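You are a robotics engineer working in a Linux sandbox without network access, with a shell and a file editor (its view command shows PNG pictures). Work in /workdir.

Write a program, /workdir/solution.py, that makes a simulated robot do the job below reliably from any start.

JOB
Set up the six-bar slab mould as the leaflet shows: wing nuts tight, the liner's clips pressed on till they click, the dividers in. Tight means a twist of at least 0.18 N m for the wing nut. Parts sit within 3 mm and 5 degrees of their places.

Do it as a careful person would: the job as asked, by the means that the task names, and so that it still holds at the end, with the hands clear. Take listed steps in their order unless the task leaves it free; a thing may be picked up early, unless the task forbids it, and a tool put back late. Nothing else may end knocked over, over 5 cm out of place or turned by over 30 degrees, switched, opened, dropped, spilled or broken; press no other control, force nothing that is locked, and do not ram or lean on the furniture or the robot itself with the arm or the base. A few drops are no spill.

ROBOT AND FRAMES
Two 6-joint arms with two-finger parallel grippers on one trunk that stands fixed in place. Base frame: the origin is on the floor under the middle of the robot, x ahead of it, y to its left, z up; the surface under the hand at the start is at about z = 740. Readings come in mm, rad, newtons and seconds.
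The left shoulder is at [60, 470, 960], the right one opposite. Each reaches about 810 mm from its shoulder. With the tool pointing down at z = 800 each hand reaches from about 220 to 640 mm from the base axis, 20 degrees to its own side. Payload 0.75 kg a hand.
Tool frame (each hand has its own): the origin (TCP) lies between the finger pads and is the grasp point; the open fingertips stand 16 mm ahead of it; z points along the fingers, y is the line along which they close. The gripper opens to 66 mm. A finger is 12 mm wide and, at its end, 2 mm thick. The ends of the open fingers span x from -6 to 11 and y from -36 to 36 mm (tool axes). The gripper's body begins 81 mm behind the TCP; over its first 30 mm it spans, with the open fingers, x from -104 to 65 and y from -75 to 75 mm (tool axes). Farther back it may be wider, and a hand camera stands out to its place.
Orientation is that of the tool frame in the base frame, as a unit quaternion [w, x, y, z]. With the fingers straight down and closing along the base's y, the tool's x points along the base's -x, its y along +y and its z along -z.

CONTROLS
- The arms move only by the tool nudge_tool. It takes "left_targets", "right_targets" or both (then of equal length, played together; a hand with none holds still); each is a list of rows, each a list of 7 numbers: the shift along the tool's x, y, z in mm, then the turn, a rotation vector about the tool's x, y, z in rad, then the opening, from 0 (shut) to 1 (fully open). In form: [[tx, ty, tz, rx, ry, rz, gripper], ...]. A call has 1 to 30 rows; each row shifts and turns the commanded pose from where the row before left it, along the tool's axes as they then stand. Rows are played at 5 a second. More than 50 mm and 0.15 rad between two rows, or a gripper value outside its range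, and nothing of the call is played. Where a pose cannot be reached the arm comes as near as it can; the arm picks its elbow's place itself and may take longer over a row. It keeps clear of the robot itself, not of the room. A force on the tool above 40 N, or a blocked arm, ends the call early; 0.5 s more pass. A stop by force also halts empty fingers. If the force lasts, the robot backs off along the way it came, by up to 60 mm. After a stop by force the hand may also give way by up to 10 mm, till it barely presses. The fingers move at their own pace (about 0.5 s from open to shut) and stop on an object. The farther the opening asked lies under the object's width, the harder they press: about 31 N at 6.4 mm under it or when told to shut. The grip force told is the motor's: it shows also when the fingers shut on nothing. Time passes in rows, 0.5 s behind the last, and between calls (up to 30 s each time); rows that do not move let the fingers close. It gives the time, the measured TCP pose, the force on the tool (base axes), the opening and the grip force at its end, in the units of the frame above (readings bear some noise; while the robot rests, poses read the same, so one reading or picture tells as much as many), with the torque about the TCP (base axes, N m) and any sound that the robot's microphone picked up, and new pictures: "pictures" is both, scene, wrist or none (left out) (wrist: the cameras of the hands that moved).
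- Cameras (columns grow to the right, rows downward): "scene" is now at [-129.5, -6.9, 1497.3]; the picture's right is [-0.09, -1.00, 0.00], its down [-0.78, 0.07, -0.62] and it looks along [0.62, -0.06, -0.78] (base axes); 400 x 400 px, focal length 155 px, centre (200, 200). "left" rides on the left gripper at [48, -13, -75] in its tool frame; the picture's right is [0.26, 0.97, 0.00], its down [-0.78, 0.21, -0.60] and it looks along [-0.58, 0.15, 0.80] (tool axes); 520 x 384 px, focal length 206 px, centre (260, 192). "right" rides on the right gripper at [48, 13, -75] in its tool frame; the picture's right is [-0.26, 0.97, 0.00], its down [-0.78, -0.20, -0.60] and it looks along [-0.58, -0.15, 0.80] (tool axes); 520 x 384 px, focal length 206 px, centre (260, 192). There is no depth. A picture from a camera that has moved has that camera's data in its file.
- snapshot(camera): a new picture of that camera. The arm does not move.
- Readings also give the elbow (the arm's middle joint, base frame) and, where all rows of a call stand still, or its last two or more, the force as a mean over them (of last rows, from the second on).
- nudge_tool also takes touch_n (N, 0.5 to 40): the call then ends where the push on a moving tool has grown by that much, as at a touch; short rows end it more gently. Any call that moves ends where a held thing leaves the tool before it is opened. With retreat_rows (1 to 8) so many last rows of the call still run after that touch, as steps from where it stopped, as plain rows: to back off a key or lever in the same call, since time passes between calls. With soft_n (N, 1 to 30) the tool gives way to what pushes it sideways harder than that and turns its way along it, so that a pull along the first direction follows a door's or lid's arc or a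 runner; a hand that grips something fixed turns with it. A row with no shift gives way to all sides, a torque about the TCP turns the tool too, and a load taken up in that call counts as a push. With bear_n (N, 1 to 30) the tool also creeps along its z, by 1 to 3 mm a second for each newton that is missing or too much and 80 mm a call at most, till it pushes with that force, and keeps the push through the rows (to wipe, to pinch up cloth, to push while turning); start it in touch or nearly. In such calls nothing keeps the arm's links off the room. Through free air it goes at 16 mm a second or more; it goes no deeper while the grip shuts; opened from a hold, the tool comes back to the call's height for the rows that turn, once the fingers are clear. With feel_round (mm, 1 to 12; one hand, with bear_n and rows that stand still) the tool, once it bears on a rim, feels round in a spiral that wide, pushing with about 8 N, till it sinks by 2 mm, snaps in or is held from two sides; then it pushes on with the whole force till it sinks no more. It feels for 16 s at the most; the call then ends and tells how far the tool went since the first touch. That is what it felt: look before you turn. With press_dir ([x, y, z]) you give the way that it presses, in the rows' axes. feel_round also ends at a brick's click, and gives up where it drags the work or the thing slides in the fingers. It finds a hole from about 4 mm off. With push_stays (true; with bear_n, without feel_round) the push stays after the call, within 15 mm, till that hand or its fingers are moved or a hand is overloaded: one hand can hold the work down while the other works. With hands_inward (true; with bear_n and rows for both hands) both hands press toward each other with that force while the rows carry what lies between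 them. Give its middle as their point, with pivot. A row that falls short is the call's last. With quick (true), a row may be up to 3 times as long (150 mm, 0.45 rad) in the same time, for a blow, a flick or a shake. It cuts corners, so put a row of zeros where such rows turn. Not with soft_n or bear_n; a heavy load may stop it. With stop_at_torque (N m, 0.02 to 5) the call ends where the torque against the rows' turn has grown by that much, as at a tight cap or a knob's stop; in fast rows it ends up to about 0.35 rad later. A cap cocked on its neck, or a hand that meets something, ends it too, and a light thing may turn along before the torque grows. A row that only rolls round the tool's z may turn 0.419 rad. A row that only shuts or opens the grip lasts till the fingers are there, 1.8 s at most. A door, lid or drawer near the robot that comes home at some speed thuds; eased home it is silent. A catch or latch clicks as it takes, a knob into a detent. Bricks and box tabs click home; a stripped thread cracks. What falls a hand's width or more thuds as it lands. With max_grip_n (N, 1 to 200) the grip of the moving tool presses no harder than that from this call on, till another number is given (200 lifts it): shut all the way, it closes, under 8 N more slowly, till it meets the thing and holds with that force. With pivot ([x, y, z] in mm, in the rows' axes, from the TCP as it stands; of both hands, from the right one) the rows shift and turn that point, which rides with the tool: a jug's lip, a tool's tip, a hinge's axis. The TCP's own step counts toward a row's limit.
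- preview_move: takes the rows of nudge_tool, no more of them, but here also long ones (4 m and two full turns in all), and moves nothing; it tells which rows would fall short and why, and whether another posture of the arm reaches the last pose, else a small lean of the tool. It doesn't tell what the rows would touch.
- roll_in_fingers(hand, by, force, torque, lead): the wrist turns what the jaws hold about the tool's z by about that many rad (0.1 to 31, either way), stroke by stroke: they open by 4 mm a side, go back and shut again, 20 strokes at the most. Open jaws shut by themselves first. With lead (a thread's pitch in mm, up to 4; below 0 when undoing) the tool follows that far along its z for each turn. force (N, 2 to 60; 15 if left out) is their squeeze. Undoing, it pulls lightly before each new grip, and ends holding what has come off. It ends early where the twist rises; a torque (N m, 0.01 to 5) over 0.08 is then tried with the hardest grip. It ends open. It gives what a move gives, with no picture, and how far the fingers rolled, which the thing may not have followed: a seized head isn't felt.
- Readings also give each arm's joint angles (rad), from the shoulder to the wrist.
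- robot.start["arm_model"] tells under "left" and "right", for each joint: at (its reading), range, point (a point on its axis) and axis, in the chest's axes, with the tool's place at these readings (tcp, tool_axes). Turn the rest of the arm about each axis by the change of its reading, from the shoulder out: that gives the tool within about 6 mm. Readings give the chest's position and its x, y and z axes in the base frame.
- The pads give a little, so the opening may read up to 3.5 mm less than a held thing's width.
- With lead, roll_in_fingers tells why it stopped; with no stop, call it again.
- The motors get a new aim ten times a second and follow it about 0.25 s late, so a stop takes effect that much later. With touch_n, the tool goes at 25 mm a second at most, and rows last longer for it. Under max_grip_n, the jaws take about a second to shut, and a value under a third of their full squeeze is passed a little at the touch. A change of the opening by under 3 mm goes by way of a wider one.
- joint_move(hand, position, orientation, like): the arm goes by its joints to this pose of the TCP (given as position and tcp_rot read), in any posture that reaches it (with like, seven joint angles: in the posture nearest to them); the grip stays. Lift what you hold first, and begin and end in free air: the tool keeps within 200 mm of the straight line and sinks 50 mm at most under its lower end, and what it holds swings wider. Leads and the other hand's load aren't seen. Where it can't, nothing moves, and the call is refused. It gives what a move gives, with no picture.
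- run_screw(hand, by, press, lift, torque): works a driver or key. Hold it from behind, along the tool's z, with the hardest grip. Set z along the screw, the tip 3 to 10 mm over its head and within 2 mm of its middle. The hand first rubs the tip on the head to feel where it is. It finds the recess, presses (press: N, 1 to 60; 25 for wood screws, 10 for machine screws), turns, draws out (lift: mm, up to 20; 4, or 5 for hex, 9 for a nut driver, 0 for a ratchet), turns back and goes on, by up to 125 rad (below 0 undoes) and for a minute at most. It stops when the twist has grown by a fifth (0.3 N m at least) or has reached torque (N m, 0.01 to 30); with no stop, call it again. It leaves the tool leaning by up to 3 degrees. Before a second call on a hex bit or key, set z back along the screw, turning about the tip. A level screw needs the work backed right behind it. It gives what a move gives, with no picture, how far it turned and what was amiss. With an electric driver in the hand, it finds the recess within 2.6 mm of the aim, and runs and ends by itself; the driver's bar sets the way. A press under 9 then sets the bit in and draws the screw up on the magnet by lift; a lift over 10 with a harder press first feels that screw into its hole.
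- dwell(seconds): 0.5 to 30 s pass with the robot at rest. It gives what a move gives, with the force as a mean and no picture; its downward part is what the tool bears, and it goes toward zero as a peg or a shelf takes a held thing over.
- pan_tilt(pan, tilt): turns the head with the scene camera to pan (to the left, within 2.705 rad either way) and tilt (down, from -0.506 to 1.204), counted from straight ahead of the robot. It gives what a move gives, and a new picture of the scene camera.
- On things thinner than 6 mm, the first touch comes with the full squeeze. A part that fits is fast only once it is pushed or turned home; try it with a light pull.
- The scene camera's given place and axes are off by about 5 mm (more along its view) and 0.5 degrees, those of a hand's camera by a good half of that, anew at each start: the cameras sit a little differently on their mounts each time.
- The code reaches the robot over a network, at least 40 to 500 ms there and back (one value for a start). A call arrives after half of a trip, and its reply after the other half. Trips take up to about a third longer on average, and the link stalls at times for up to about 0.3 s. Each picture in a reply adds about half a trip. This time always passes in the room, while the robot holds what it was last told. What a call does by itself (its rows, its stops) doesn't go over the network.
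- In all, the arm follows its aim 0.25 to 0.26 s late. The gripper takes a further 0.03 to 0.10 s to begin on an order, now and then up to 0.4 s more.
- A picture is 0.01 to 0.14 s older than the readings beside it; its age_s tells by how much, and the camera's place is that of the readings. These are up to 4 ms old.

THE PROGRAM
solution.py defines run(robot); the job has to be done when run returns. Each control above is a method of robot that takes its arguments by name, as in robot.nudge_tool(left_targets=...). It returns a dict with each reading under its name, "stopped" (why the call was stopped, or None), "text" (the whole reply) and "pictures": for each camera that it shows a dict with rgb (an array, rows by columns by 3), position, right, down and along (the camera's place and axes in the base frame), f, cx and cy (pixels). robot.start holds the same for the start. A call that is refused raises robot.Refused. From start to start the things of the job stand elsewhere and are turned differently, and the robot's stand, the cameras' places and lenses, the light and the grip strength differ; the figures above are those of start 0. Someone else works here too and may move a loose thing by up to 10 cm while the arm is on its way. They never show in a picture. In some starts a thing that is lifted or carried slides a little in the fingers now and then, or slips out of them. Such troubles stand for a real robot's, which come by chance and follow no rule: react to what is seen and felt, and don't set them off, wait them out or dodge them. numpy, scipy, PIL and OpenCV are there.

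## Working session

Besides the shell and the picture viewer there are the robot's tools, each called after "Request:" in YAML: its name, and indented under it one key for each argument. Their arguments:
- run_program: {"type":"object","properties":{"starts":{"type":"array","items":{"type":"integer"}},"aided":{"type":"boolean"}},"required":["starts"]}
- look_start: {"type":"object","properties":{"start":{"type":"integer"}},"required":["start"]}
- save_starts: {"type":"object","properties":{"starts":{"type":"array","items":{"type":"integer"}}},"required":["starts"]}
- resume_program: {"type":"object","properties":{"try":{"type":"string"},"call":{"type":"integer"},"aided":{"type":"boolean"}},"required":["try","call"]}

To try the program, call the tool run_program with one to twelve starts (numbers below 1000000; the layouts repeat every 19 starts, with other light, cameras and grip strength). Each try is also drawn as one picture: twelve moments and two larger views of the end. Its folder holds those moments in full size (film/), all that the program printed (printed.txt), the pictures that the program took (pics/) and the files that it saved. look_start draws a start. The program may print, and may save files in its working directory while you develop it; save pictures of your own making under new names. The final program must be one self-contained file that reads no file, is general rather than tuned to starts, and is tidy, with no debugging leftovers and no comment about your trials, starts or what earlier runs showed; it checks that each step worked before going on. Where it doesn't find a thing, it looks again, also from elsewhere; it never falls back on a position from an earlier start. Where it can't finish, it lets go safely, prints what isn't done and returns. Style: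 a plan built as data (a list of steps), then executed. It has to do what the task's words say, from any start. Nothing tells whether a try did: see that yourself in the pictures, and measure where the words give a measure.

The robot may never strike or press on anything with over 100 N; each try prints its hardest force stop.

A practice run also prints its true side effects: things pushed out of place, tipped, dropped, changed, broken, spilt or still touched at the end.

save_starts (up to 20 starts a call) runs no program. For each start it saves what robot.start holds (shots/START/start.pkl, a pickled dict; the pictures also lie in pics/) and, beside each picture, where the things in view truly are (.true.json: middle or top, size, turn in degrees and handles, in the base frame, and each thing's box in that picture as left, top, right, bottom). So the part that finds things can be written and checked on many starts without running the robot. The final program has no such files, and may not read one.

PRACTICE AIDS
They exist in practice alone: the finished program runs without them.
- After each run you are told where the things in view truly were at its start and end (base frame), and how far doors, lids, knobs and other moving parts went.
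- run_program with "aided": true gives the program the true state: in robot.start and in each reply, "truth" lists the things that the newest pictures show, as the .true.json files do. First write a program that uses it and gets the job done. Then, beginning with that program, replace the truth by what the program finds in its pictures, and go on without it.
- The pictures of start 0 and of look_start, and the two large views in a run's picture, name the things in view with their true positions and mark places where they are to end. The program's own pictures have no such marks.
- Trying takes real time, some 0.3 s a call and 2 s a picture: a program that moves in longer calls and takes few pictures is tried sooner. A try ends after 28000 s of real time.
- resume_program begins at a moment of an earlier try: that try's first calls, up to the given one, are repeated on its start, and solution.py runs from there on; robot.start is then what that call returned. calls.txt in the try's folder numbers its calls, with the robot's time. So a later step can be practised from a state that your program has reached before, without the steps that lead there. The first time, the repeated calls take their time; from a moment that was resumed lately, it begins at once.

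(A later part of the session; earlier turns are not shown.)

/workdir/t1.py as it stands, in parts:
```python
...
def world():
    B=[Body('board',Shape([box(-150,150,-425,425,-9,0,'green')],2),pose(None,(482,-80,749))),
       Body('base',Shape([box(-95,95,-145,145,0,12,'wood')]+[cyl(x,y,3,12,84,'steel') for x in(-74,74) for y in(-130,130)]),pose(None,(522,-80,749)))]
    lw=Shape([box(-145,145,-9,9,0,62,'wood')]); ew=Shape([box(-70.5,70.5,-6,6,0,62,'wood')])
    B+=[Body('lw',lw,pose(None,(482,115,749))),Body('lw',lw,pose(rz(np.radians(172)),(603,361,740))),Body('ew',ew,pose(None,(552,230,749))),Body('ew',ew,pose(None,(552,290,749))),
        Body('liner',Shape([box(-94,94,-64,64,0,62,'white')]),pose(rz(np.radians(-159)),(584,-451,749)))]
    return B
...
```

View /workdir/v/a.png

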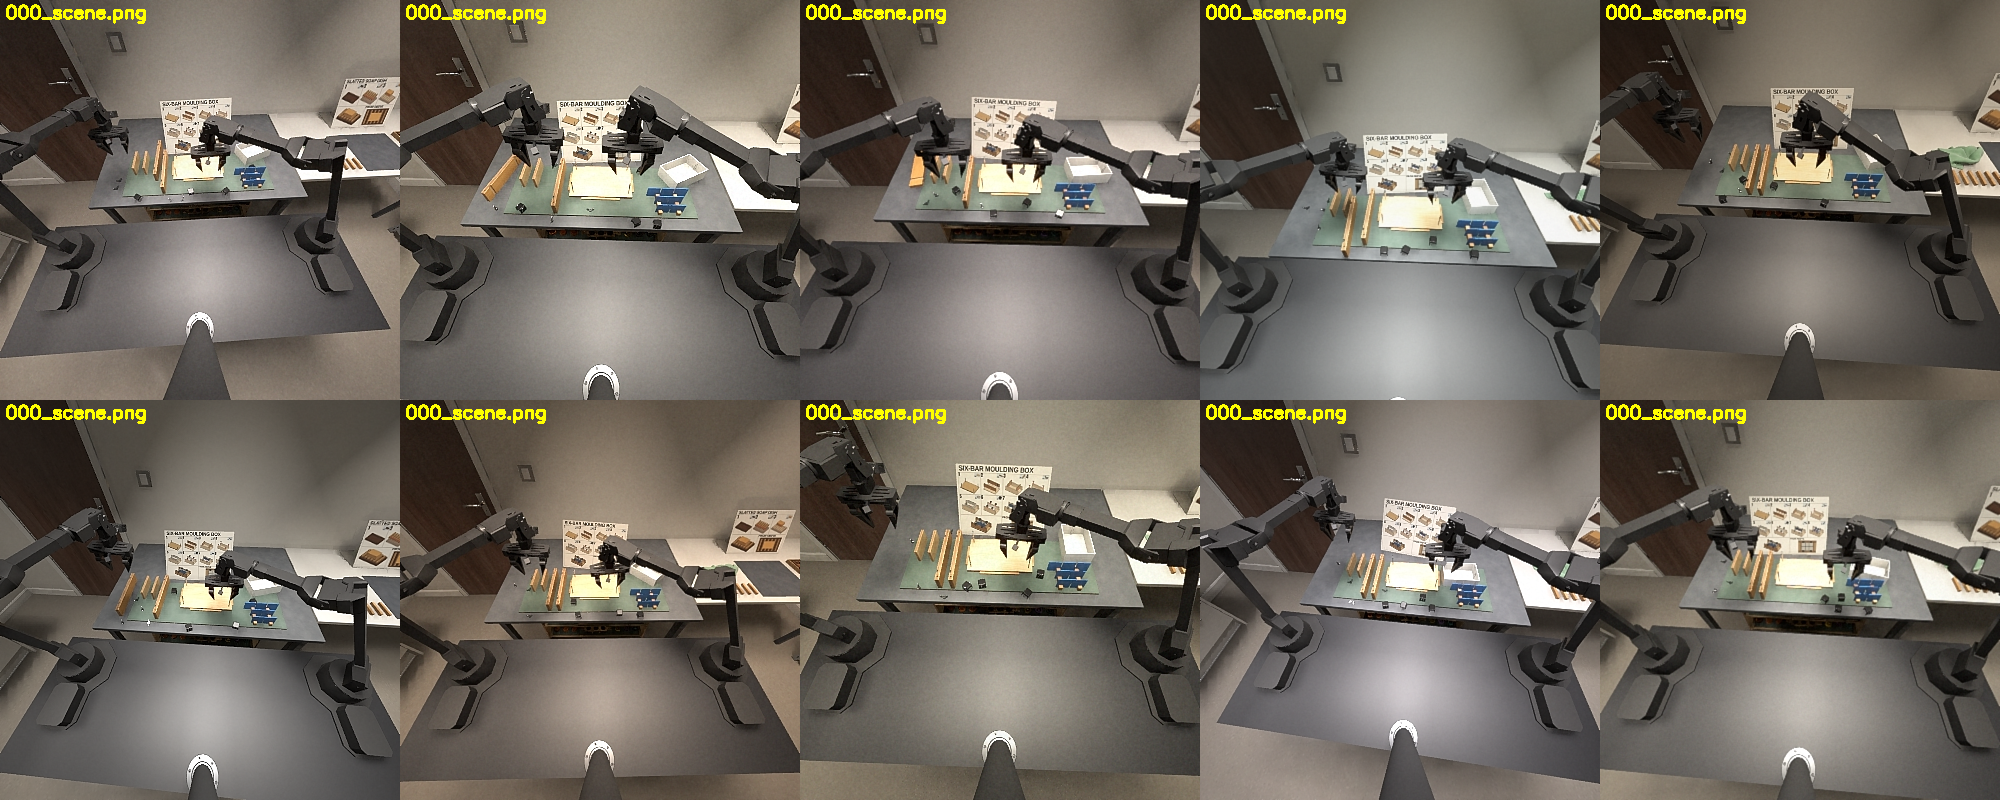

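```bash
mkdir -p /workdir/src && cd /workdir/src && cat > a_geometry.py <<'EOF'
"""Set up the six-bar slab mould with two soft arms and their hand cameras.

All poses are 4x4 matrices in the frame of the green board: origin in the middle of its top, x away from the
robot, y to the left, z up, in mm. One Kalman filter holds the poses of the parts and the errors of both arms,
and every hand picture corrects it by the edges of the parts' models. PLAN, at the end, lists the work.
"""
from dataclasses import dataclass
from functools import lru_cache
from itertools import product

import cv2
import numpy as np
from scipy import ndimage
from scipy.spatial import ConvexHull, cKDTree
from scipy.spatial.transform import Rotation


class Trouble(Exception):
    """A step did not work out."""


# ---------------------------------------------------------------- poses

X, Y, Z = np.eye(3)
DEGREE = np.pi / 180


def frame(rotation=None, origin=(0, 0, 0)):
    pose = np.eye(4)
    if rotation is not None:
        pose[:3, :3] = rotation
    pose[:3, 3] = origin
    return pose


def shift(x=0.0, y=0.0, z=0.0):
    return frame(None, (x, y, z))


def turn(axis, angle):
    """Rotation about axis 0, 1 or 2; an array of angles gives an array of poses."""
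    angle = np.asarray(angle, float)
    pose = np.broadcast_to(np.eye(4), angle.shape + (4, 4)).copy()
    i, j = (axis + 1) % 3, (axis + 2) % 3
    pose[..., i, i] = pose[..., j, j] = np.cos(angle)
    pose[..., j, i] = np.sin(angle)
    pose[..., i, j] = -np.sin(angle)
    return pose


def inverse(pose):
    return np.linalg.inv(pose)


def apply(pose, points):
    return np.asarray(points, float) @ np.swapaxes(pose[..., :3, :3], -1, -2) + (
        pose[:3, 3] if pose.ndim == 2 else pose[..., None, :3, 3])


def from_vector(step):
    return frame(Rotation.from_rotvec(step[3:]).as_matrix(), step[:3])


def to_vector(pose):
    return np.r_[pose[:3, 3], Rotation.from_matrix(pose[:3, :3]).as_rotvec()]


def adjoint(pose):
    """Carries a small motion (shift, turn) from the axes of a pose to the outer ones."""
    rotation, result = pose[:3, :3], np.zeros((6, 6))
    result[:3, :3] = result[3:, 3:] = rotation
    result[:3, 3:] = np.cross(pose[:3, 3], rotation.T).T
    return result


def norm(vectors):
    return np.linalg.norm(vectors, axis=-1)


def unit(vectors):
    return vectors / (norm(vectors)[..., None] + 1e-12)


def heading(pose):
    return np.arctan2(pose[1, 0], pose[0, 0])


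def spread(shift_mm, turn_degrees):
    """Covariance of a pose from standard deviations, each one number or three."""
    return np.diag(np.r_[np.ones(3) * shift_mm, np.ones(3) * turn_degrees * DEGREE] ** 2)
EOF
cat > b_shapes.py <<'EOF'


# ---------------------------------------------------------------- models of the things

# Colour of each material: on a face that looks up, and on an upright one.
COLOURS = {
    'room': ((100, 95, 90), (100, 95, 90)), 'table': ((112, 112, 114), (50, 50, 50)),
    'green': ((125, 150, 120), (50, 40, 25)), 'base': ((250, 230, 180), (70, 50, 25)),
    'wood': ((215, 165, 115), (155, 105, 50)), 'batten': ((235, 185, 130), (110, 75, 35)),
    'white': ((235, 235, 230), (165, 165, 155)), 'blue': ((90, 150, 230), (35, 75, 140)),
    'steel': ((120, 120, 120), (110, 100, 85)), 'hole': ((40, 25, 10), (40, 25, 10)),
    'black': ((55, 55, 55), (20, 20, 20))}
MATERIALS = list(COLOURS)
MAX_FACES = 14


class Solid:
    """A convex piece of one material."""

    def __init__(self, points, material):
        self.points, self.material = np.array(points, float), MATERIALS.index(material)
        self.hull = ConvexHull(self.points)
        _, first = np.unique(np.round(self.hull.equations, 4), axis=0, return_index=True)
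        planes = self.hull.equations[first]
        self.planes = np.resize(planes, (MAX_FACES, 4))
        on_plane = (np.abs(self.points @ planes[:, :3].T + planes[:, 3]) < 1e-3).astype(int)
        self.edges = self.points[np.argwhere(np.triu(on_plane @ on_plane.T >= 2, 1))]
        self.corners = np.array(list(product(*zip(self.points.min(0), self.points.max(0)))))

    def skin(self, step):
        """Points all over the surface, about `step` apart."""
        found = []
        for a, b, c in self.points[self.hull.simplices]:
            count = int(2 * max(norm(b - a), norm(c - a), norm(c - b)) / step) + 1
            i, j = np.triu_indices(count + 1)
            found.append(a + np.outer(i, b - a) / count + np.outer(count - j, c - a) / count)
        found = np.vstack(found)
        _, first = np.unique(np.floor(found / step), axis=0, return_index=True)
        return np.vstack([self.points, found[first]])


def block(xs, ys, zs, material):
    return Solid(list(product(xs, ys, zs)), material)


def taper(low, high, material):
    """The solid between two rectangles, each given as (xs, ys, z)."""
    return Solid([(x, y, z) for xs, ys, z in (low, high) for x in xs for y in ys], material)


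def rod(x, y, radius, zs, material):
    angles = np.arange(12) * np.pi / 6
    return Solid([(x + radius * np.cos(a), y + radius * np.sin(a), z) for a in angles for z in zs], material)


class Shape:
    """Solids that move as one, with points along their edges."""

    def __init__(self, solids, step=1.0):
        self.solids = solids
        self.planes = np.array([solid.planes for solid in solids])
        self.corners = np.array([solid.corners for solid in solids])
        self.materials = np.array([solid.material for solid in solids])
        self.points = np.vstack([solid.points for solid in solids])
        self.low, self.high = self.points.min(0), self.points.max(0)
        self.centre, self.radius = (self.low + self.high) / 2, norm(self.high - self.low) / 2
        dots, steps = [], []
        for start, end in np.vstack([solid.edges for solid in solids]):
            count = int(round(norm(end - start) / step))
            dots += [start + np.outer(np.arange(count) + 0.5, end - start) / max(count, 1)]
            steps += [np.tile((end - start) / max(count, 1), (count, 1))]
        self.dots, self.steps = np.vstack(dots), np.vstack(steps)

    @lru_cache(maxsize=None)
    def skin(self, step):
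        return np.vstack([solid.skin(step) for solid in self.solids])


BOTH = (1, -1)
TABLE = -9.0
BASE_X, BASE_TOP, WALL_TOP, STUD_TOP = 40.0, 12.0, 74.0, 84.0
STUD_X, STUD_Y, GROOVE_Y, LINER_FLOOR = 74.0, 128.0, 101.5, 4.0


def board_shape():
    """The table, the board, the battens round the base and the rack of the dividers."""
    solids = [block((-150, 150), (-425, 425), (TABLE, 0), 'green'),
              block((-204, 612), (-600, 600), (TABLE - 30, TABLE), 'table')]
    for s in BOTH:
        solids += [block((BASE_X + s * 96, BASE_X + s * 106), (-87, 87), (0, 7), 'batten'),
                   block((BASE_X - 57.5, BASE_X + 57.5), (s * 146, s * 156), (0, 7), 'batten')]
        solids += [block(xs, (-308 + s * 40, -292 + s * 40), (0, 20), 'batten')
                   for xs in ((-140, -127), (-123, -82), (-78, -37), (-33, -20))]
    return Shape(solids, 2.0)


def base_shape():
    studs = [rod(x * STUD_X, y * STUD_Y, 2.8, (BASE_TOP, STUD_TOP), 'steel') for x, y in product(BOTH, BOTH)]
    return Shape([block((-95, 95), (-145, 145), (0, BASE_TOP), 'base')] + studs)


def long_wall_shape():
    """Its grooves are on the +y side."""
    solids = [block((-145, 145), (-9, 3), (0, 62), 'wood'),
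              block((7 - GROOVE_Y, GROOVE_Y - 7), (3, 9), (0, 62), 'wood')]
    for s in BOTH:
        solids += [block((s * (GROOVE_Y + 7), s * 145), (3, 9), (0, 62), 'wood'),
                   rod(s * STUD_Y, 0, 3.6, (-0.05, 62.05), 'hole')]
    return Shape(solids)


def liner_shape():
    solids = [block((-94, 94), (-64, 64), (0, LINER_FLOOR), 'white')]
    for s in BOTH:
        solids += [block((-94, 94), (s * 60, s * 64), (0, 62), 'white'),
                   block((s * 90, s * 94), (-64, 64), (0, 62), 'white')]
        solids += [block((s * 85, s * 90), (k * 2.1, k * 4.1), (LINER_FLOOR, 44), 'white') for k in BOTH]
    return Shape(solids)


def divider_shape(half_length, slots, back):
    """A plate whose slots, at the given places along it, leave only the heights `back`."""
    ends = [-half_length] + [x + s * 2.6 for x in slots for s in (-1, 1)] + [half_length]
    solids = [block(ends[i:i + 2], (-1.5, 1.5), (0, 56), 'blue') for i in range(0, len(ends), 2)]
    return Shape(solids + [block((-half_length, half_length), (-1.5, 1.5), back, 'blue')])


def clip_shape():
    solids = [block((-15.5, 15.5), (-13.4, 13.4), (18, 29), 'black')]
    for s in BOTH:
        leg = ((-16, 16), (s * 12.5, s * 13.9), 6)
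        solids += [taper(leg, leg[:2] + (18,), 'black'), taper(((-16, 16), (s * 13.9, s * 15.3), 0), leg, 'black')]
    return Shape(solids)


def nut_shape():
    outline = ((6, 2), (12, 4.2), (17.5, 12.5), (14.6, 17.5), (11.6, 18), (9.1, 17.8), (6, 9))
    wings = [Solid([(s * x, y, z) for x, z in outline for y in (-1.3, 1.3)], 'steel') for s in BOTH]
    return Shape([rod(0, 0, 6.3, (0, 9), 'steel'), rod(0, 0, 3.1, (8, 9.05), 'hole')] + wings)


@lru_cache(maxsize=None)
def hand_shape(opening):
    """Fingers, gripper body, camera and wrist in the tool's axes."""
    solids = []
    for s in BOTH:
        tip, knuckle, root, foot = (
            (xs, (s * (opening / 2 + inner), s * (opening / 2 + outer)), z) for xs, inner, outer, z in (
                ((-5, 6), 0, 2.5, 16), ((-17, 19.5), 3, 23, -38), ((-24, 28), 5, 26, -58), ((-24, 24), 0, 26, -81)))
        solids += [taper(tip, knuckle, 'black'), taper(knuckle, root, 'black'), taper(root, foot, 'black')]
    solids += [block((-30, 30), (-75, 75), (-111, -81), 'black'), block((30, 65), (-30, 30), (-111, -72), 'black'),
               block((-104, -30), (-24, 24), (-122, -81), 'black'), block((-36, 36), (-36, 36), (-235, -111), 'black')]
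    return Shape(solids, 50.0)


HALF_TURN = turn(2, np.pi)


@dataclass(frozen=True, eq=False)
class Kind:
    name: str
    shape: Shape
    mass: float = 0.0
    twins: tuple = (np.eye(4), HALF_TURN)  # the poses in which it looks the same


def upended(height):
    return shift(z=height) @ turn(1, np.pi)


BOARD = Kind('board', board_shape())
BASE = Kind('base', base_shape())
LONG_WALL = Kind('long wall', long_wall_shape(), 0.19, (np.eye(4), upended(62)))
END_WALL = Kind('end wall', Shape([block((-70.5, 70.5), (-6, 6), (0, 62), 'wood')]), 0.06,
                (np.eye(4), HALF_TURN, upended(62), upended(62) @ HALF_TURN))
NUT = Kind('wing nut', nut_shape(), 0.01)
LINER = Kind('liner', liner_shape(), 0.2)
CLIP = Kind('clip', clip_shape(), 0.01)
LONG_DIVIDER = Kind('long divider', divider_shape(89, (-30, 30), (0, 27)), 0.03)
SHORT_DIVIDER = Kind('short divider', divider_shape(59, (0,), (29, 56)), 0.02)
EOF
cat > c_vision.py <<'EOF'


# ---------------------------------------------------------------- pictures and edges

RANDOM = np.random.default_rng(0)
PALETTE = np.array(list(COLOURS.values()), float)
ANY_COLOUR = [MATERIALS.index('room'), MATERIALS.index('steel')]


def tones(rgb):
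    """Brightness, redness and blueness, on a scale that a change of light only shifts."""
    red, green, blue = np.moveaxis(np.log(np.asarray(rgb, np.float32) + 12), -1, 0)
    return np.stack([(red + green + blue) / 3, 2.5 * (red - green), 2.5 * (blue - green)], -1)


def lookup(image, pixels, outside=None):
    border = dict(borderMode=cv2.BORDER_REPLICATE) if outside is None else dict(borderValue=outside)
    return cv2.remap(image, np.ascontiguousarray(pixels, np.float32), None, cv2.INTER_LINEAR, **border)


class View:
    """A picture with the pose of its camera; `hidden` marks the pixels that show the robot."""

    def __init__(self, picture, camera):
        self.camera, self.focal = camera, picture['f']
        self.middle = np.array([picture['cx'], picture['cy']]) - 0.5
        self.rgb = cv2.GaussianBlur(picture['rgb'].astype(np.float32), (0, 0), 0.6)
        self.tones = tones(self.rgb)
        self.size = np.array(self.rgb.shape[1::-1])
        self.hidden = np.zeros(self.rgb.shape[:2], np.float32)

    def pixels(self, local):
        return local[..., :2] / np.maximum(local[..., 2:], 1.0) * self.focal + self.middle

    def project(self, points):
        return self.pixels(apply(inverse(self.camera), points))

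    def hide(self, clouds):
        """Hides what is dark within the outlines of these convex clouds of points."""
        outline = np.zeros(self.hidden.shape, np.uint8)
        for cloud in clouds:
            local = apply(inverse(self.camera), cloud)
            ahead, behind = local[local[:, 2] >= 4], local[local[:, 2] < 4]
            if len(ahead):
                share = (ahead[:, None, 2:] - 4) / (ahead[:, None, 2:] - behind[:, 2:])
                cut = (ahead[:, None] + share * (behind - ahead[:, None])).reshape(-1, 3)
                cv2.fillConvexPoly(outline, cv2.convexHull(self.pixels(np.vstack([ahead, cut])).astype(np.int32)), 1)
        dark = cv2.morphologyEx((self.rgb.max(2) < 75).astype(np.uint8), cv2.MORPH_CLOSE, np.ones((5, 5)))
        self.hidden = cv2.dilate(cv2.dilate(outline, np.ones((11, 11))) & dark, np.ones((5, 5))).astype(np.float32)


def cast(camera, things, slopes):
    """Follows rays (x/z, y/z in the camera) into things, given as (shape, pose).

    Returns for each ray the depth, the thing's number, its material and the normal of the face that it hits."""
    planes, corners = [], []
    for shape, pose in things:
        local = inverse(pose) @ camera
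        planes.append(shape.planes @ local)
        corners.append(apply(inverse(local), shape.corners))
    planes, corners = np.vstack(planes), np.vstack(corners)
    owner = np.concatenate([np.full(len(shape.solids), i) for i, (shape, _) in enumerate(things)])
    materials = np.concatenate([shape.materials for shape, _ in things])
    flat = corners[..., :2] / np.maximum(corners[..., 2:], 1e-3)
    low, high = flat.min(1), flat.max(1)
    near = np.flatnonzero((corners[..., 2].max(1) > 0) & (low < slopes.max(0)).all(1) & (high > slopes.min(0)).all(1))
    ray, solid = np.nonzero(((slopes[:, None] > low[near]) & (slopes[:, None] < high[near])).all(2))
    solid = near[solid]
    faces = planes[solid]
    rate = faces[..., 0] * slopes[ray, :1] + faces[..., 1] * slopes[ray, 1:] + faces[..., 2]
    reach = -faces[..., 3] / np.where(np.abs(rate) < 1e-12, 1e-12, rate)
    entry = np.where(rate < 0, reach, -np.inf)
    face, entry = entry.argmax(1), entry.max(1)
    hits = np.flatnonzero((entry > 1) & (entry < np.where(rate >= 0, reach, np.inf).min(1)))
    hits = hits[np.argsort(-entry[hits])]
    depth, thing = np.full(len(slopes), 1e6), np.full(len(slopes), -1)
    material, normal = np.zeros(len(slopes), int), np.zeros((len(slopes), 3))
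    depth[ray[hits]], thing[ray[hits]] = entry[hits], owner[solid[hits]]
    material[ray[hits]], normal[ray[hits]] = materials[solid[hits]], faces[hits, face[hits], :3] @ camera[:3, :3].T
    return depth, thing, material, normal


class Edges:
    """Points on the visible edges of one shape in one view, and what should show on either side of them."""

    def __init__(self, view, shape, pose, others):
        self.view = view
        local = inverse(view.camera) @ pose
        points = apply(local, shape.dots)
        pixels = view.pixels(points)
        keep = np.flatnonzero((points[:, 2] > 15) & (pixels > 2).all(1) & (pixels < view.size - 3).all(1))
        along = 10 * (view.pixels(points[keep] + 0.1 * shape.steps[keep] @ local[:3, :3].T) - pixels[keep])
        gap = np.clip(norm(along).sum() / 900, 2.0, 6.0)
        spaced = np.diff(np.floor(np.cumsum(norm(along)) / gap + 0.5), prepend=0) > 0
        keep, across = keep[spaced], unit(along[spaced])[:, ::-1] * (-1, 1)
        self.count = 0
        if len(keep) < 6:
            return
        sides = np.vstack([pixels[keep] + 0.05 * across, pixels[keep] - 0.05 * across])
        depth, thing, material, normal = (
            found.reshape(2, len(keep), *found.shape[1:])
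            for found in cast(view.camera, [(shape, pose)] + others, (sides - view.middle) / view.focal))
        own = points[keep, 2]
        slack = 0.4 + 0.004 * own
        visible = (depth.min(0) > own - slack) & ((thing == 0) & (np.abs(depth - own) < 4 * slack)).any(0)
        visible &= ((material[0] != material[1]) | ((normal[0] * normal[1]).sum(1) < 0.8)
                    | (np.abs(depth[0] - depth[1]) > 4 * slack))
        keep, material, up = keep[visible], material[:, visible], np.clip(normal[:, visible, 2:], 0, 1)
        self.count, self.pixels, self.across = len(keep), pixels[keep], across[visible]
        self.expected = tones(PALETTE[material, 0] * up + PALETTE[material, 1] * (1 - up))
        self.any_colour = np.isin(material, ANY_COLOUR).any(0)
        points = points[keep]
        pull = self.across * view.focal / points[:, 2:]
        pull = np.c_[pull, -(pull * points[:, :2]).sum(1) / points[:, 2]] @ local[:3, :3]
        self.jacobian = np.c_[pull, np.cross(shape.dots[keep], pull)]

    def search(self, reach):
        """Looks across each edge, in half pixels: how well a step in colour fits there, and its exact offset."""
        offsets = np.arange(-reach - 3, reach + 3.01, 0.5)
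        line = self.pixels[:, None] + self.across[:, None] * offsets[:, None]
        along = self.across[:, None, ::-1] * (1.2, -1.2)
        tone, rgb = (sum(lookup(image, line + k * along) for k in (-1, 0, 1)) / 3
                     for image in (self.view.tones, self.view.rgb))
        step, sharpness = tone[:, 8:-4] - tone[:, 4:-8], norm(rgb[:, 7:-5] - rgb[:, 5:-7])
        contrast = self.expected[0] - self.expected[1]
        agreement = (unit(step) * unit(contrast)[:, None]).sum(2)
        agreement[self.any_colour | (norm(contrast) < 0.25)] = 0.8
        score = np.clip((agreement - 0.3) / 0.5, 0, 1) * norm(step) ** 2 / (norm(step) ** 2 + 0.15 ** 2)
        for side, expected in zip((tone[:, 11:-1], tone[:, 1:-11]), self.expected):
            score *= 0.15 + 0.85 * np.exp(-2 * norm(side[..., 1:] - expected[:, None, 1:]) ** 2)
        before, here, after = sharpness[:, :-2], sharpness[:, 1:-1], sharpness[:, 2:]
        peak = np.pad((here > before) & (here >= after), ((0, 0), (1, 1)))
        fine = np.pad(0.25 * (before - after) / np.minimum(before - 2 * here + after, -1e-6), ((0, 0), (1, 1)))
        hidden = lookup(self.view.hidden, line[:, 6:-6]) > 0.1
        return score * peak * ~hidden, offsets[6:-6] + np.clip(fine, -0.25, 0.25), hidden


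@dataclass
class Fit:
    """A shape laid on pictures: its pose, what they tell about it, and the share of its edges that was found."""
    pose: np.ndarray
    information: np.ndarray
    count: int
    share: float


def rough_step(score, hidden, jacobian, prior, mean, blur):
    """Draws poses from the prior and breeds the best ones: finds the right edges where many are in reach."""
    middle, weight = score.shape[1] // 2, inverse(prior)
    seen = jacobian.T @ jacobian / len(jacobian)
    rows = np.arange(len(score))[::len(score) // 250 + 1]
    steps = np.vstack([np.zeros(6), mean + RANDOM.standard_normal((700, 6)) @ np.linalg.cholesky(prior).T * 1.3])
    for sigma in np.geomspace(max(blur, 0.9), 0.8, 4):
        near = ndimage.gaussian_filter1d(score[rows], 2 * sigma, axis=1, mode='constant') * 5 * sigma
        table = np.log(0.25 + np.where(hidden[rows], 0.3, np.minimum(near, 1)))
        table[:, [0, -1]] = np.log(0.3)
        columns = np.clip(np.rint(2 * steps @ jacobian[rows].T) + middle, 0, 2 * middle).astype(int)
        merit = 0.3 * table[np.arange(len(rows)), columns].sum(1) - 0.5 * ((steps - mean) @ weight * (steps - mean)).sum(1)
        best = steps[np.argsort(-merit)[:20]]
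        scatter = np.linalg.cholesky(inverse(4 * weight + seen / (0.4 * sigma) ** 2))
        steps = np.vstack([best, np.repeat(best, 25, 0) + RANDOM.standard_normal((500, 6)) @ scatter.T])
    return best[0]


def fit_shape(views, shape, pose, prior, others):
    """Moves a shape, within its prior covariance, until its edges lie on those of the views."""
    start, weight, fit = pose, inverse(prior), None
    for attempt in range(3):
        edges = [found for found in (Edges(view, shape, pose, others) for view in views) if found.count]
        if sum(found.count for found in edges) < 8:
            return None
        jacobian = np.vstack([found.jacobian for found in edges])
        doubt = np.sqrt(np.percentile((jacobian @ prior * jacobian).sum(1), 80)) if attempt == 0 else 0.9
        reach = int(np.clip(3.5 * doubt + 1, 3, 36))
        score, offset, hidden = map(np.vstack, zip(*(found.search(reach) for found in edges)))
        mean = to_vector(inverse(pose) @ start)
        step = rough_step(score, hidden, jacobian, prior, mean, doubt / 3) if doubt > 1 else np.zeros(6)
        for sigma in (1.3, 1.0, 0.8, 0.6, 0.6):
            miss = offset - (jacobian @ step)[:, None]
            near = score * np.exp(-0.5 * (miss / sigma) ** 2)
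            found = near.sum(1)
            trust = found / (found + 0.15) / (3 * sigma ** 2)
            information = jacobian.T @ (jacobian * trust[:, None])
            pull = jacobian.T @ (trust * (near * miss).sum(1) / (found + 1e-9))
            step = step + np.linalg.solve(information + weight, pull + weight @ (mean - step))
        moved = jacobian @ step
        shown = ~hidden[np.arange(len(moved)), np.clip(np.rint(2 * moved) + 2 * reach, 0, 4 * reach).astype(int)]
        pose = pose @ from_vector(step)
        fit = Fit(pose, information, int(shown.sum()), float(np.minimum(found[shown] * 2, 1).sum() / max(shown.sum(), 1)))
        if np.abs(moved).max() < 2.5:
            break
    return fit
EOF
```

```text
(no output)
```

```bash
cd /workdir/src && cat > d_arm.py <<'EOF'


# ---------------------------------------------------------------- one arm

FULL_OPENING = 66.0
UPPER_ARM, FOREARM, HAND_LENGTH = np.hypot(60, 300), 300.0, 200.0
JOINT_RANGE = np.array([[-1.2, 2.2], [-1.7, 1.2], [0.1, 2.9], [-2.9, 2.9], [-1.75, 2.0], [-2.98, 2.98]])
SAG = np.array([0, 2.65, 2.0, 19, 7, 0]) * 1e-3  # rad for each N m of weight
FRICTION = np.array([6, 4.5, 3, 1, 1, 3]) * 1e-3  # rad that a joint trails its command
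FRICTION_BY_LOAD = np.array([0, 1, 1, 0, 0, 0]) * 1e-3
LEVER = np.array([500, 500, 400, 120, 200, 80])  # roughly how far the hand moves for one rad of each joint
FOREARM_SKIN = rod(0, 0, 42, (0, FOREARM), 'black').skin(20)


def read_pose(reply, name):
    return frame(Rotation.from_quat(np.roll(reply[name + '_tcp_rot'], -1)).as_matrix(), reply[name + '_position'])


def read_camera(picture):
    axes = np.column_stack([picture[axis] for axis in ('right', 'down', 'along')])
    return frame(Rotation.from_matrix(axes).as_matrix(), picture['position'])


class Arm:
    """Kinematics of an arm, with what has been learnt about its errors."""

    def __init__(self, name, side, reply, board):
        self.name, self.side = name, side
        self.shoulder = shift(60, 470 * side, 960)
        self.base = inverse(board) @ self.shoulder
        self.offsets, self.wobble = np.zeros(6), np.zeros(6)
        self.held, self.grip = None, FULL_OPENING
        self.read(reply)
        self.mount = inverse(self.shoulder @ self.links(self.joints)[6]) @ read_camera(reply['pictures'][name])
        self.aim = None  # the joint angles of the commanded pose, while they are known

    def links(self, joints):
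        """Frames of the six joints and of the tool, from the shoulder."""
        pose, frames = np.eye(4), []
        for i, link in enumerate((0, 0, (60, 0, 300), (0, 0, FOREARM), 0, 0)):
            angle = joints[..., i]
            pose = pose @ frame(None, link) @ (turn(1, angle) if i in (1, 2, 4) else turn(2, -self.side * angle))
            frames.append(pose)
        return frames + [pose @ shift(z=HAND_LENGTH)]

    def axes(self, frames):
        """A point on each joint's axis, and its direction."""
        return (np.array([pose[:3, 3] for pose in frames[:6]]),
                np.array([pose[:3, 1] if i in (1, 2, 4) else -self.side * pose[:3, 2] for i, pose in enumerate(frames[:6])]))

    def read(self, reply):
        """Takes the joint angles from a reply, refined by its finer reading of the tool's place."""
        joints = np.delete(reply[self.name + '_joint angles'], 2)
        frames = self.links(joints)
        origins, axes = self.axes(frames)
        jacobian = np.cross(axes, frames[6][:3, 3] - origins).T
        miss = reply[self.name + '_position'] - apply(self.shoulder, frames[6][:3, 3])
        self.joints = joints + jacobian.T @ np.linalg.solve(jacobian @ jacobian.T + 300 ** 2 * np.eye(3), miss)
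        self.opening = reply[self.name + '_grip_width']
        self.torque = np.array(reply[self.name + '_ft_torque'])

    def tool(self, joints=None):
        joints = self.joints if joints is None else joints
        return self.base @ self.links(joints + self.offsets)[6] @ from_vector(self.wobble)

    def camera(self):
        return self.tool() @ self.mount

    def solve(self, poses, near=None):
        """Joint angles for tool poses, and how awkward they are: infinitely so out of reach."""
        poses = inverse(self.base) @ poses @ inverse(from_vector(self.wobble))
        wrist = poses[..., :3, 3] - HAND_LENGTH * poses[..., :3, 2]
        distance, bend = norm(wrist), np.arctan2(60, 300)
        yaw = np.arctan2(wrist[..., 1], wrist[..., 0])
        shoulder = np.arctan2(norm(wrist[..., :2]), wrist[..., 2]) - bend - np.arccos(
            np.clip((UPPER_ARM ** 2 + distance ** 2 - FOREARM ** 2) / (2 * UPPER_ARM * distance), -1, 1))
        elbow = bend + np.arccos(np.clip((distance ** 2 - UPPER_ARM ** 2 - FOREARM ** 2) / (2 * UPPER_ARM * FOREARM), -1, 1))
        rest = inverse(turn(2, yaw) @ turn(1, shoulder + elbow)) @ poses
        choices = np.stack([np.stack([
            -self.side * yaw, shoulder, elbow, -self.side * np.arctan2(s * rest[..., 1, 2], s * rest[..., 0, 2]),
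            s * np.arccos(np.clip(rest[..., 2, 2], -1, 1)),
            -self.side * np.arctan2(s * rest[..., 2, 1], -s * rest[..., 2, 0])], -1) for s in BOTH]) - self.offsets
        room = np.minimum(choices - JOINT_RANGE[:, 0], JOINT_RANGE[:, 1] - choices).min(-1)
        cost = (np.maximum(distance - 570, 0) / 20) ** 2 + 3 * np.exp(-(choices[..., 4] / 0.25) ** 2)
        cost = cost + 0.15 * choices[..., 3] ** 2 + np.exp(-np.maximum(room, 0) / 0.1)
        cost = np.where((room > 0) & (distance < 603), cost, np.inf)
        flipped = np.argmin(cost if near is None else norm(choices - near), axis=0) == 1
        return np.where(flipped[..., None], choices[1], choices[0]), np.where(flipped, cost[1], cost[0])

    def weight(self, joints):
        """Torque of gravity about each joint, in N m."""
        frames = self.links(joints)
        masses = [(1, 0.8, (42, 0, 210)), (2, 0.75, (0, 0, 195)), (6, 0.9, (-8, 0, -110))]
        if self.held:
            masses.append((6, self.held.kind.mass, apply(self.held.place, self.held.kind.shape.centre)))
        origins, axes = self.axes(frames)
        return sum((np.cross(apply(frames[link], centre) - origins, -9.81e-3 * mass * Z) * axes).sum(1)
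                   * (np.arange(6) <= link) for link, mass, centre in masses)

    def command(self, joints, before):
        """The command that brings the soft joints from `before` to `joints`."""
        weight = self.weight(joints)
        way = np.clip((joints - before) * LEVER / 0.3, -1, 1)
        return joints - SAG * weight + way * (FRICTION + FRICTION_BY_LOAD * np.abs(weight))

    def shape(self, opening=None):
        return hand_shape(round(self.opening if opening is None else opening))

    def cloud(self, joints, step=12, opening=None):
        """Points on the hand, on what it holds and on the forearm."""
        points = self.shape(opening).skin(step)
        if self.held:
            points = np.vstack([points, apply(self.held.place, self.held.kind.shape.skin(step))])
        frames = self.links(joints + self.offsets)
        return np.concatenate([apply(self.base @ frames[6], points), apply(self.base @ frames[2], FOREARM_SKIN)], -2)
EOF
cat > e_world.py <<'EOF'


# ---------------------------------------------------------------- what is known about the scene

ARM_STATES, MAX_PARTS = 24, 18
WOBBLE = spread(0.4, 0.14)  # the part of an arm's error that changes with its posture


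class Part:
    """A thing on the table or in a hand; `place` is its pose on the board or in the holder's tool."""

    def __init__(self, kind, place, slot):
        self.kind, self.place, self.slot = kind, place, slot
        self.holder, self.goal, self.misses, self.sightings = None, None, 0, 0

    @property
    def pose(self):
        return self.holder.tool() @ self.place if self.holder else self.place

    @property
    def middle(self):
        return apply(self.pose, self.kind.shape.centre)


class World:
    """The Kalman filter. For each arm it has six states each for the joints' offsets, the shoulder's pose,
    the camera's mount and the wobble; for each part it has six."""

    def __init__(self, reply, board):
        self.arms = [Arm('left', 1, reply, board), Arm('right', -1, reply, board)]
        self.board, self.parts = Part(BOARD, np.eye(4), None), []
        self.covariance = np.eye(2 * ARM_STATES + 6 * MAX_PARTS)
        common = np.zeros((len(self.covariance), 6))
        for i, arm in enumerate(self.arms):
            arm.slot = i * ARM_STATES
            for k, block_ in enumerate((np.diag((np.array([1, 1, 1, 1.3, 1.3, 4]) * DEGREE) ** 2), spread(2.5, 0.3),
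                                        spread((2, 2, 4), 0.35), WOBBLE)):
                self.forget(arm.slot + 6 * k, block_)
            common[arm.slot + 6:arm.slot + 12] = adjoint(inverse(arm.base))
        self.covariance += common @ spread((10, 8, 2), (0.1, 0.1, 0.8)) @ common.T

    def forget(self, slot, covariance):
        states = slice(slot, slot + 6)
        self.covariance[states] = self.covariance[:, states] = 0
        self.covariance[states, states] = covariance

    def add(self, kind, pose, covariance):
        taken = {part.slot for part in self.parts}
        slot = next(slot for slot in range(2 * ARM_STATES, len(self.covariance), 6) if slot not in taken)
        self.parts.append(Part(kind, pose, slot))
        self.forget(slot, covariance)
        return self.parts[-1]

    def put(self, part, pose, covariance, holder=None):
        """Sets a part's pose anew, on the table or in a hand."""
        if part.holder:
            part.holder.held = None
        part.holder, part.place, part.misses = holder, inverse(holder.tool()) @ pose if holder else pose, 0
        if holder:
            holder.held = part
        self.forget(part.slot, covariance)

    def loosen(self, part, covariance):
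        self.covariance[part.slot:part.slot + 6, part.slot:part.slot + 6] += covariance

    def other(self, arm):
        return self.arms[arm is self.arms[0]]

    def things(self, without=()):
        return [(part.kind.shape, part.pose) for part in [self.board] + self.parts if part not in without]

    def read(self, reply):
        for arm in self.arms:
            before = arm.joints
            arm.read(reply)
            kept = np.exp(-norm((arm.joints - before) * LEVER) / 150)
            states = slice(arm.slot + 18, arm.slot + 24)
            arm.wobble = arm.wobble * kept
            self.covariance[states] *= kept
            self.covariance[:, states] *= kept
            self.covariance[states, states] += (1 - kept ** 2) * WOBBLE

    def tool_motion(self, arm):
        """How the states move the tool, in the board's axes."""
        result = np.zeros((6, len(self.covariance)))
        origins, axes = arm.axes([arm.base @ link for link in arm.links(arm.joints + arm.offsets)])
        result[:, arm.slot:arm.slot + 6] = np.c_[np.cross(origins, axes), axes].T
        result[:, arm.slot + 6:arm.slot + 12] = adjoint(arm.base)
        result[:, arm.slot + 18:arm.slot + 24] = adjoint(arm.tool())
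        return result

    def part_motion(self, part):
        result = self.tool_motion(part.holder) if part.holder else np.zeros((6, len(self.covariance)))
        if part.slot:
            result[:, part.slot:part.slot + 6] = adjoint(part.pose)
        return result

    def seen_motion(self, part, arm):
        """How the states move a part against an arm's camera, in the part's axes."""
        camera = self.tool_motion(arm)
        camera[:, arm.slot + 12:arm.slot + 18] = adjoint(arm.camera())
        return adjoint(inverse(part.pose)) @ (self.part_motion(part) - camera)

    def doubt(self, part):
        """How far, in mm, the rim of a part may lie from where it is believed to be."""
        if not part.slot:
            return 0.0
        variances = np.diag(self.covariance)[part.slot:part.slot + 6]
        return np.sqrt(variances[:3].sum() + variances[3:].sum() * part.kind.shape.radius ** 2 / 2)

    def correct(self, link, information, pull):
        """Kalman update by a measurement of `link @ states`, given in information form."""
        cross = self.covariance @ link.T
        gain = cross @ inverse(np.eye(len(link)) + information @ link @ cross)
        change = gain @ pull
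        self.covariance -= gain @ information @ cross.T
        self.covariance = (self.covariance + self.covariance.T) / 2
        for arm in self.arms:
            offsets, base, mount, wobble = change[arm.slot:arm.slot + ARM_STATES].reshape(4, 6)
            arm.offsets, arm.wobble = arm.offsets + offsets, arm.wobble + wobble
            arm.base, arm.mount = arm.base @ from_vector(base), arm.mount @ from_vector(mount)
        for part in self.parts:
            part.place = part.place @ from_vector(change[part.slot:part.slot + 6])

    def view(self, arm, picture):
        view = View(picture, arm.camera())
        other = self.other(arm)
        view.hide([apply(each.tool(), solid.points) for each in self.arms for solid in each.shape().solids]
                  + [other.cloud(other.joints)[-len(FOREARM_SKIN)::3]])
        return view

    def measure(self, arm, view, part):
        """Fits one part to a view and learns from it."""
        shape, pose = part.kind.shape, part.pose
        link = self.seen_motion(part, arm)
        floor = spread(0.15, 0.15 / shape.radius / DEGREE)
        prior = link @ self.covariance @ link.T + floor
        fit = fit_shape([view], shape, pose, prior, self.things([part]))
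        if fit is None or fit.count < 12:
            return None
        if fit.share < 0.42:
            part.misses += fit.count > 25
            return fit
        part.misses, part.sightings = 0, part.sightings + 1
        damping = inverse(np.eye(6) + fit.information @ floor)
        pull = (fit.information + inverse(prior)) @ to_vector(inverse(pose) @ fit.pose)
        self.correct(link, damping @ fit.information, damping @ pull)
        view.camera = arm.camera()
        return fit

    def absorb(self, arm, picture):
        """Learns from a hand's picture, from the best known part to the least known one."""
        view = self.view(arm, picture)
        for part in sorted([self.board] + self.parts, key=self.doubt):
            self.measure(arm, view, part)
        return view


class Terrain:
    """Height map of all that stands on the table, grown by three margins."""
    CELL, CORNER, CELLS = 2.0, np.array([-500.0, -760.0]), (560, 760)
    MARGINS = ((1, 0.0), (2, 3.0), (5, 10.0))  # cells sideways, mm upward

    def __init__(self, world, without=()):
        heights = np.full(self.CELLS, TABLE, np.float32)
        solids = [apply(part.pose, solid.points) for part in [world.board] + world.parts
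                  if not part.holder and part not in without for solid in part.kind.shape.solids]
        for points in sorted(solids, key=lambda points: points[:, 2].max()):
            cells = np.rint((points[:, 1::-1] - self.CORNER[::-1]) / self.CELL * 8).astype(np.int32)
            cv2.fillConvexPoly(heights, cv2.convexHull(cells), float(points[:, 2].max()), shift=3)
        x, y = (self.CORNER[i] + self.CELL * np.arange(self.CELLS[i]) for i in (0, 1))
        leaflet = np.clip((x - 175) * 3, TABLE, 330)[:, None] * (np.abs(y) < 330) + TABLE * (np.abs(y) >= 330)
        heights = np.maximum(heights, leaflet.astype(np.float32))
        self.maps = np.array([cv2.dilate(heights, cv2.getStructuringElement(cv2.MORPH_ELLIPSE, (2 * cells + 1,) * 2)) + up
                              for cells, up in self.MARGINS])

    def clearance(self, points, margin):
        """Height of the lowest point over the terrain; `margin` may differ from point to point."""
        cells = np.clip(np.rint((points[..., :2] - self.CORNER) / self.CELL), 0, np.array(self.CELLS) - 1).astype(int)
        return (points[..., 2] - self.maps[margin, cells[..., 0], cells[..., 1]]).min(-1)

    def hand_clearance(self, tools, opening):
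        """The same for a hand at work: its fingertips may come closer than its body."""
        points = hand_shape(round(opening)).skin(5)
        return self.clearance(apply(tools, points), (points[:, 2] < -15).astype(int))
EOF
cat > f_moves.py <<'EOF'


# ---------------------------------------------------------------- moving the arms and looking

SIGHT = turn(1, -0.3)  # the direction in the tool's axes in which a hand's camera sees past the fingers


def grid(*values):
    return [axis.ravel() for axis in np.meshgrid(*values, indexing='ij')]


def between(start, end, step):
    """Joint angles from start (left out) to end, so that the hand moves by about `step` mm from one to the next."""
    count = int(max(norm((end - start) * LEVER) / step, np.abs(end - start)[[0, 3, 5]].sum() / (0.004 * step))) + 1
    return start + np.outer(np.arange(1, count + 1) / count, end - start)


class Mover:
    """Moves the arms clear of things and of each other, and keeps the world up to date."""

    def __init__(self, robot, world):
        self.robot, self.world = robot, world

    def sync(self, arm, joints):
        """Goes to joint angles by an absolute move, after which the commanded pose is known."""
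        aim = arm.command(joints, arm.joints)
        pose = arm.shoulder @ arm.links(aim)[6]
        self.world.read(self.robot.joint_move(
            hand=arm.name, position=pose[:3, 3].tolist(), like=np.insert(aim, 2, 0).tolist(),
            orientation=np.roll(Rotation.from_matrix(pose[:3, :3]).as_quat(), 1).tolist()))
        arm.aim = aim

    def rows(self, arm, aim, grip):
        """Rows of nudge_tool that take the commanded pose to new joint angles."""
        count = 1
        while True:
            poses = arm.links(np.linspace(arm.aim, aim, count + 1))[6]
            steps = np.array([to_vector(step) for step in inverse(poses[:-1]) @ poses[1:]])
            if norm(steps[:, :3]).max() < 49 and norm(steps[:, 3:]).max() < 0.148:
                arm.aim = aim
                return [step.tolist() + [grip / FULL_OPENING] for step in steps]
            count += 1

    def play(self, arm, path, grip=None, look=False, rest=0, **options):
        """Runs through joint angles, a row for each; `grip` is the opening, one for all or one for each."""
        if arm.aim is None:
            self.sync(arm, arm.joints)
        rows, before = [], arm.joints
        for joints, opening in zip(path, np.broadcast_to(arm.grip if grip is None else grip, len(path))):
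            arm.grip = float(np.clip(opening, 0, FULL_OPENING))
            rows += self.rows(arm, arm.aim if joints is None else arm.command(joints, before), arm.grip)
            before = before if joints is None else joints
        rows += [[0.0] * 6 + [arm.grip / FULL_OPENING]] * max(rest, int(look))
        for first in range(0, len(rows), 30):
            pictures = dict(pictures='wrist') if look and first + 30 >= len(rows) else {}
            reply = self.robot.nudge_tool(**{arm.name + '_targets': rows[first:first + 30]}, **pictures, **options)
            self.world.read(reply)
            if reply['stopped']:
                arm.aim = None
                raise Trouble('the %s arm was stopped: %s' % (arm.name, reply['stopped']))
        return self.world.absorb(arm, reply['pictures'][arm.name]) if look else reply

    def look(self, arm):
        return self.world.absorb(arm, self.robot.snapshot(camera=arm.name)['pictures'][arm.name])

    def straight(self, arm, poses, step=20.0, joints=None):
        """Joint angles along straight lines through tool poses, from where the arm is or from `joints`."""
        joints = arm.joints if joints is None else joints
        start, path = arm.tool(joints), []
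        for pose in poses:
            change = to_vector(inverse(start) @ pose)
            count = int(max(norm(change[:3]) / step, norm(change[3:]) / 0.12)) + 1
            for k in range(1, count + 1):
                joints, _ = arm.solve(start @ from_vector(change * k / count), joints)
                path.append(np.clip(joints, JOINT_RANGE[:, 0] - 0.05, JOINT_RANGE[:, 1] + 0.05))
            start = pose
        return path

    def apart(self, cloud, tree, margin):
        """Whether each cloud of points stays a margin away from the points of a tree."""
        return np.isinf(tree.query(cloud, distance_upper_bound=margin)[0]).all(-1)

    def route(self, arm, goal, avoid_other=True):
        """A free path to joint angles: direct, or with the arm raised from the shoulder on the way."""
        terrain, other = Terrain(self.world), self.world.other(arm)
        tree = cKDTree(other.cloud(other.joints))
        up = -np.eye(6)[1]
        lifts = sorted(product((0, 0.1, 0.22, 0.4, 0.6), repeat=2), key=sum)
        for (margin, gap), (first, last) in product(((2, 40), (1, 18)), lifts):
            stops = [arm.joints] + [arm.joints + first * up] * (first > 0) + [goal + last * up] * (last > 0) + [goal]
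            clouds = arm.cloud(np.vstack([between(a, b, 14) for a, b in zip(stops, stops[1:])]), 8)
            ends = np.minimum(np.arange(len(clouds)), np.arange(len(clouds))[::-1]) < 2
            if (terrain.clearance(clouds, np.where(ends, 0, margin)[:, None]) > 0).all() and (
                    not avoid_other or self.apart(clouds[~ends, ::3], tree, gap).all()
                    and self.apart(clouds[ends, ::3], tree, 10).all()):
                return list(np.vstack([between(a, b, 44) for a, b in zip(stops, stops[1:])]))
        return None

    def rest_posture(self, arm):
        return np.array([0.1, -0.35, 1.75, 0, 1.35, 0])

    def park(self, arm):
        path = self.route(arm, self.rest_posture(arm))
        if path is None:
            raise Trouble('the %s arm finds no way back' % arm.name)
        self.play(arm, path)

    def travel(self, arm, goal, then=(), **options):
        """Goes to joint angles by a free route, and on through `then`; the other arm makes way if it must."""
        path = self.route(arm, goal)
        if path is None and self.route(arm, goal, avoid_other=False):
            self.park(self.world.other(arm))
            path = self.route(arm, goal)
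        if path is None:
            raise Trouble('the %s arm finds no free way' % arm.name)
        return self.play(arm, path + list(then), **options)

    def viewpoints(self, arm, target, distances):
        """Postures in which the camera faces a point, with their cost and the direction from the point to it."""
        azimuth, slant, roll, distance = grid(np.arange(0, 360, 30) * DEGREE, np.array([8, 25, 40, 55, 68]) * DEGREE,
                                              np.arange(0, 360, 30) * DEGREE, distances)
        rays = frame(None, target) @ turn(2, azimuth) @ turn(1, np.pi + slant) @ turn(2, roll)
        rays[:, :3, 3] -= rays[:, :3, 2] * distance[:, None]
        joints, cost = arm.solve(rays @ inverse(frame(SIGHT[:3, :3], arm.mount[:3, 3])))
        cost = cost + norm((joints - arm.joints) * LEVER) / 300
        within = np.isfinite(cost)
        return joints[within], cost[within], -rays[within, :3, 2]
EOF
cat > g_find.py <<'EOF'


# ---------------------------------------------------------------- finding things

def map_of(view, image, xs, ys, z):
    """An image laid on the plane at height z; NaN where the plane is out of view or behind the robot."""
    pixels = view.project(np.stack(np.broadcast_arrays(xs[:, None], ys, z), -1))
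    return np.where(lookup(view.hidden, pixels, 1.0) > 0.01, np.nan, lookup(image, pixels))


def find_board(picture):
    """The rough pose of the green board, with the pale base on it, from the scene camera."""
    view = View(picture, read_camera(picture))
    view.hidden[view.rgb.max(2) < 45] = 1
    green = np.clip(-view.tones[..., 1] - view.tones[..., 2], -0.3, 1.0)
    pale = np.clip(view.tones[..., 0] - 4.9, 0, 0.4) / 0.4 * (view.tones[..., 2] < -0.15)
    xs, ys = np.arange(100.0, 900, 4), np.arange(-760.0, 760, 4)
    green, pale = (map_of(view, image.astype(np.float32), xs, ys, 740 - TABLE + z) for image, z in ((green, 0), (pale, BASE_TOP)))
    x, y = np.meshgrid(np.arange(-200.0, 201, 4), np.arange(-480.0, 481, 4), indexing='ij')
    best = (-np.inf,)
    for yaw in np.arange(-8, 9) * DEGREE:
        u, v = x * np.cos(yaw) + y * np.sin(yaw), y * np.cos(yaw) - x * np.sin(yaw)
        score = 0
        for image, inside in ((green, np.minimum(150 - np.abs(u), 425 - np.abs(v))),
                              (pale, np.minimum(95 - np.abs(u - BASE_X), 145 - np.abs(v)))):
            rim = (np.clip(inside / 4, -1, 1) * (np.abs(inside) < 35)).astype(np.float32)
            level = np.nanmean(np.nanpercentile(image, (30, 97)))
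            score = score + cv2.matchTemplate(np.nan_to_num(image - level).astype(np.float32), rim, cv2.TM_CCORR)
        i, j = np.unravel_index(score.argmax(), score.shape)
        best = max(best, (score[i, j], xs[i] + 200, ys[j] + 480, yaw))
    return shift(best[1], best[2], 740 - TABLE) @ turn(2, best[3])
EOF
cd /workdir; cat > build.py <<'EOF'
import sys,glob
src=''.join(open(f).read() for f in sorted(glob.glob('/workdir/src/*.py')))
open('/workdir/prog.py','w').write(src)
if len(sys.argv)>1:
    tail='' if sys.argv[1]=='final' else '\n\n'+open('/workdir/dev/harness.py').read()+'\n'+open('/workdir/dev/%s.py'%sys.argv[1]).read()
    open('/workdir/solution.py','w').write(src+tail)
EOF
mkdir -p dev; python3 build.py; cat > u1.py <<'EOF'
from prog import *
import pickle,time
B=[(482,-80),(532,-30),(482,20),(532,-30),(432,-30),(482,20),(482,20),(532,20),(482,20),(482,20),(532,20),(482,20),(432,-30),(482,20),(482,-30),(432,70),(482,-30),(482,-80),(482,20)]
if __name__=='__main__':
  for s in range(19):
    d=pickle.load(open(f'shots/{s}/start.pkl','rb')); t=time.time(); T=find_board(d['pictures']['scene'])
    w=World(d,T); print(s,T[:2,3]-B[s],round(heading(T)/DEGREE),round(time.time()-t,2),[np.round(to_vector(a.mount),3) for a in w.arms][0],d['pictures']['left']['f'],d['pictures']['right']['f'])
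EOF
python3 u1.py
```

```text
0 [ 2. -4.] 1 0.11 [ 47.904 -13.261 -74.829  -0.543  -0.419   1.265] 205.7 205.7
1 [4. 6.] -1 0.1 [ 49.298 -12.625 -75.18   -0.544  -0.417   1.264] 205.7 205.7
2 [-2. -4.] 0 0.1 [ 46.97  -12.09  -73.492  -0.545  -0.418   1.264] 205.7 205.7
3 [16. 10.] 0 0.1 [ 49.218 -12.53  -74.879  -0.545  -0.42    1.265] 205.7 205.7
4 [-8. 10.] -1 0.1 [ 48.921 -13.243 -74.795  -0.545  -0.421   1.264] 205.7 205.7
5 [-2.  4.] 1 0.1 [ 49.056 -13.617 -74.984  -0.546  -0.417   1.263] 205.7 205.7
6 [-10. -12.] -1 0.1 [ 47.464 -12.884 -74.76   -0.543  -0.419   1.264] 205.7 205.7
7 [0. 8.] -1 0.1 [ 47.796 -12.182 -74.862  -0.545  -0.418   1.263] 205.7 205.7
8 [10.  8.] -1 0.11 [ 49.199 -13.455 -74.781  -0.544  -0.42    1.264] 205.7 205.7
9 [10. -8.] 0 0.1 [ 49.021 -13.443 -74.851  -0.545  -0.418   1.262] 205.7 205.7
10 [-24.  12.] 0 0.1 [ 49.27  -12.188 -74.743  -0.545  -0.417   1.264] 205.7 205.7
11 [ 6. -8.] 1 0.1 [ 48.909 -12.649 -74.792  -0.544  -0.42    1.262] 205.7 205.7
12 [-4.  6.] 0 0.1 [ 48.074 -12.255 -74.768  -0.544  -0.419   1.263] 205.7 205.7
13 [ 2. -4.] -1 0.1 [ 48.446 -13.274 -74.746  -0.546  -0.419   1.265] 205.7 205.7
14 [ -6. -10.] -1 0.1 [ 47.792 -12.429 -74.794  -0.546  -0.418   1.262] 205.7 205.7
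15 [-8. -6.] -1 0.1 [ 47.661 -12.82  -75.091  -0.544  -0.419   1.264] 205.7 205.7
16 [-2.  2.] -1 0.1 [ 48.824 -13.65  -74.881  -0.546  -0.419   1.264] 205.7 205.7
17 [10.  4.] 0 0.1 [ 48.811 -12.924 -74.876  -0.543  -0.419   1.263] 205.7 205.7
18 [14.  0.] -1 0.1 [ 49.209 -12.498 -75.232  -0.543  -0.42    1.263] 205.7 205.7
```

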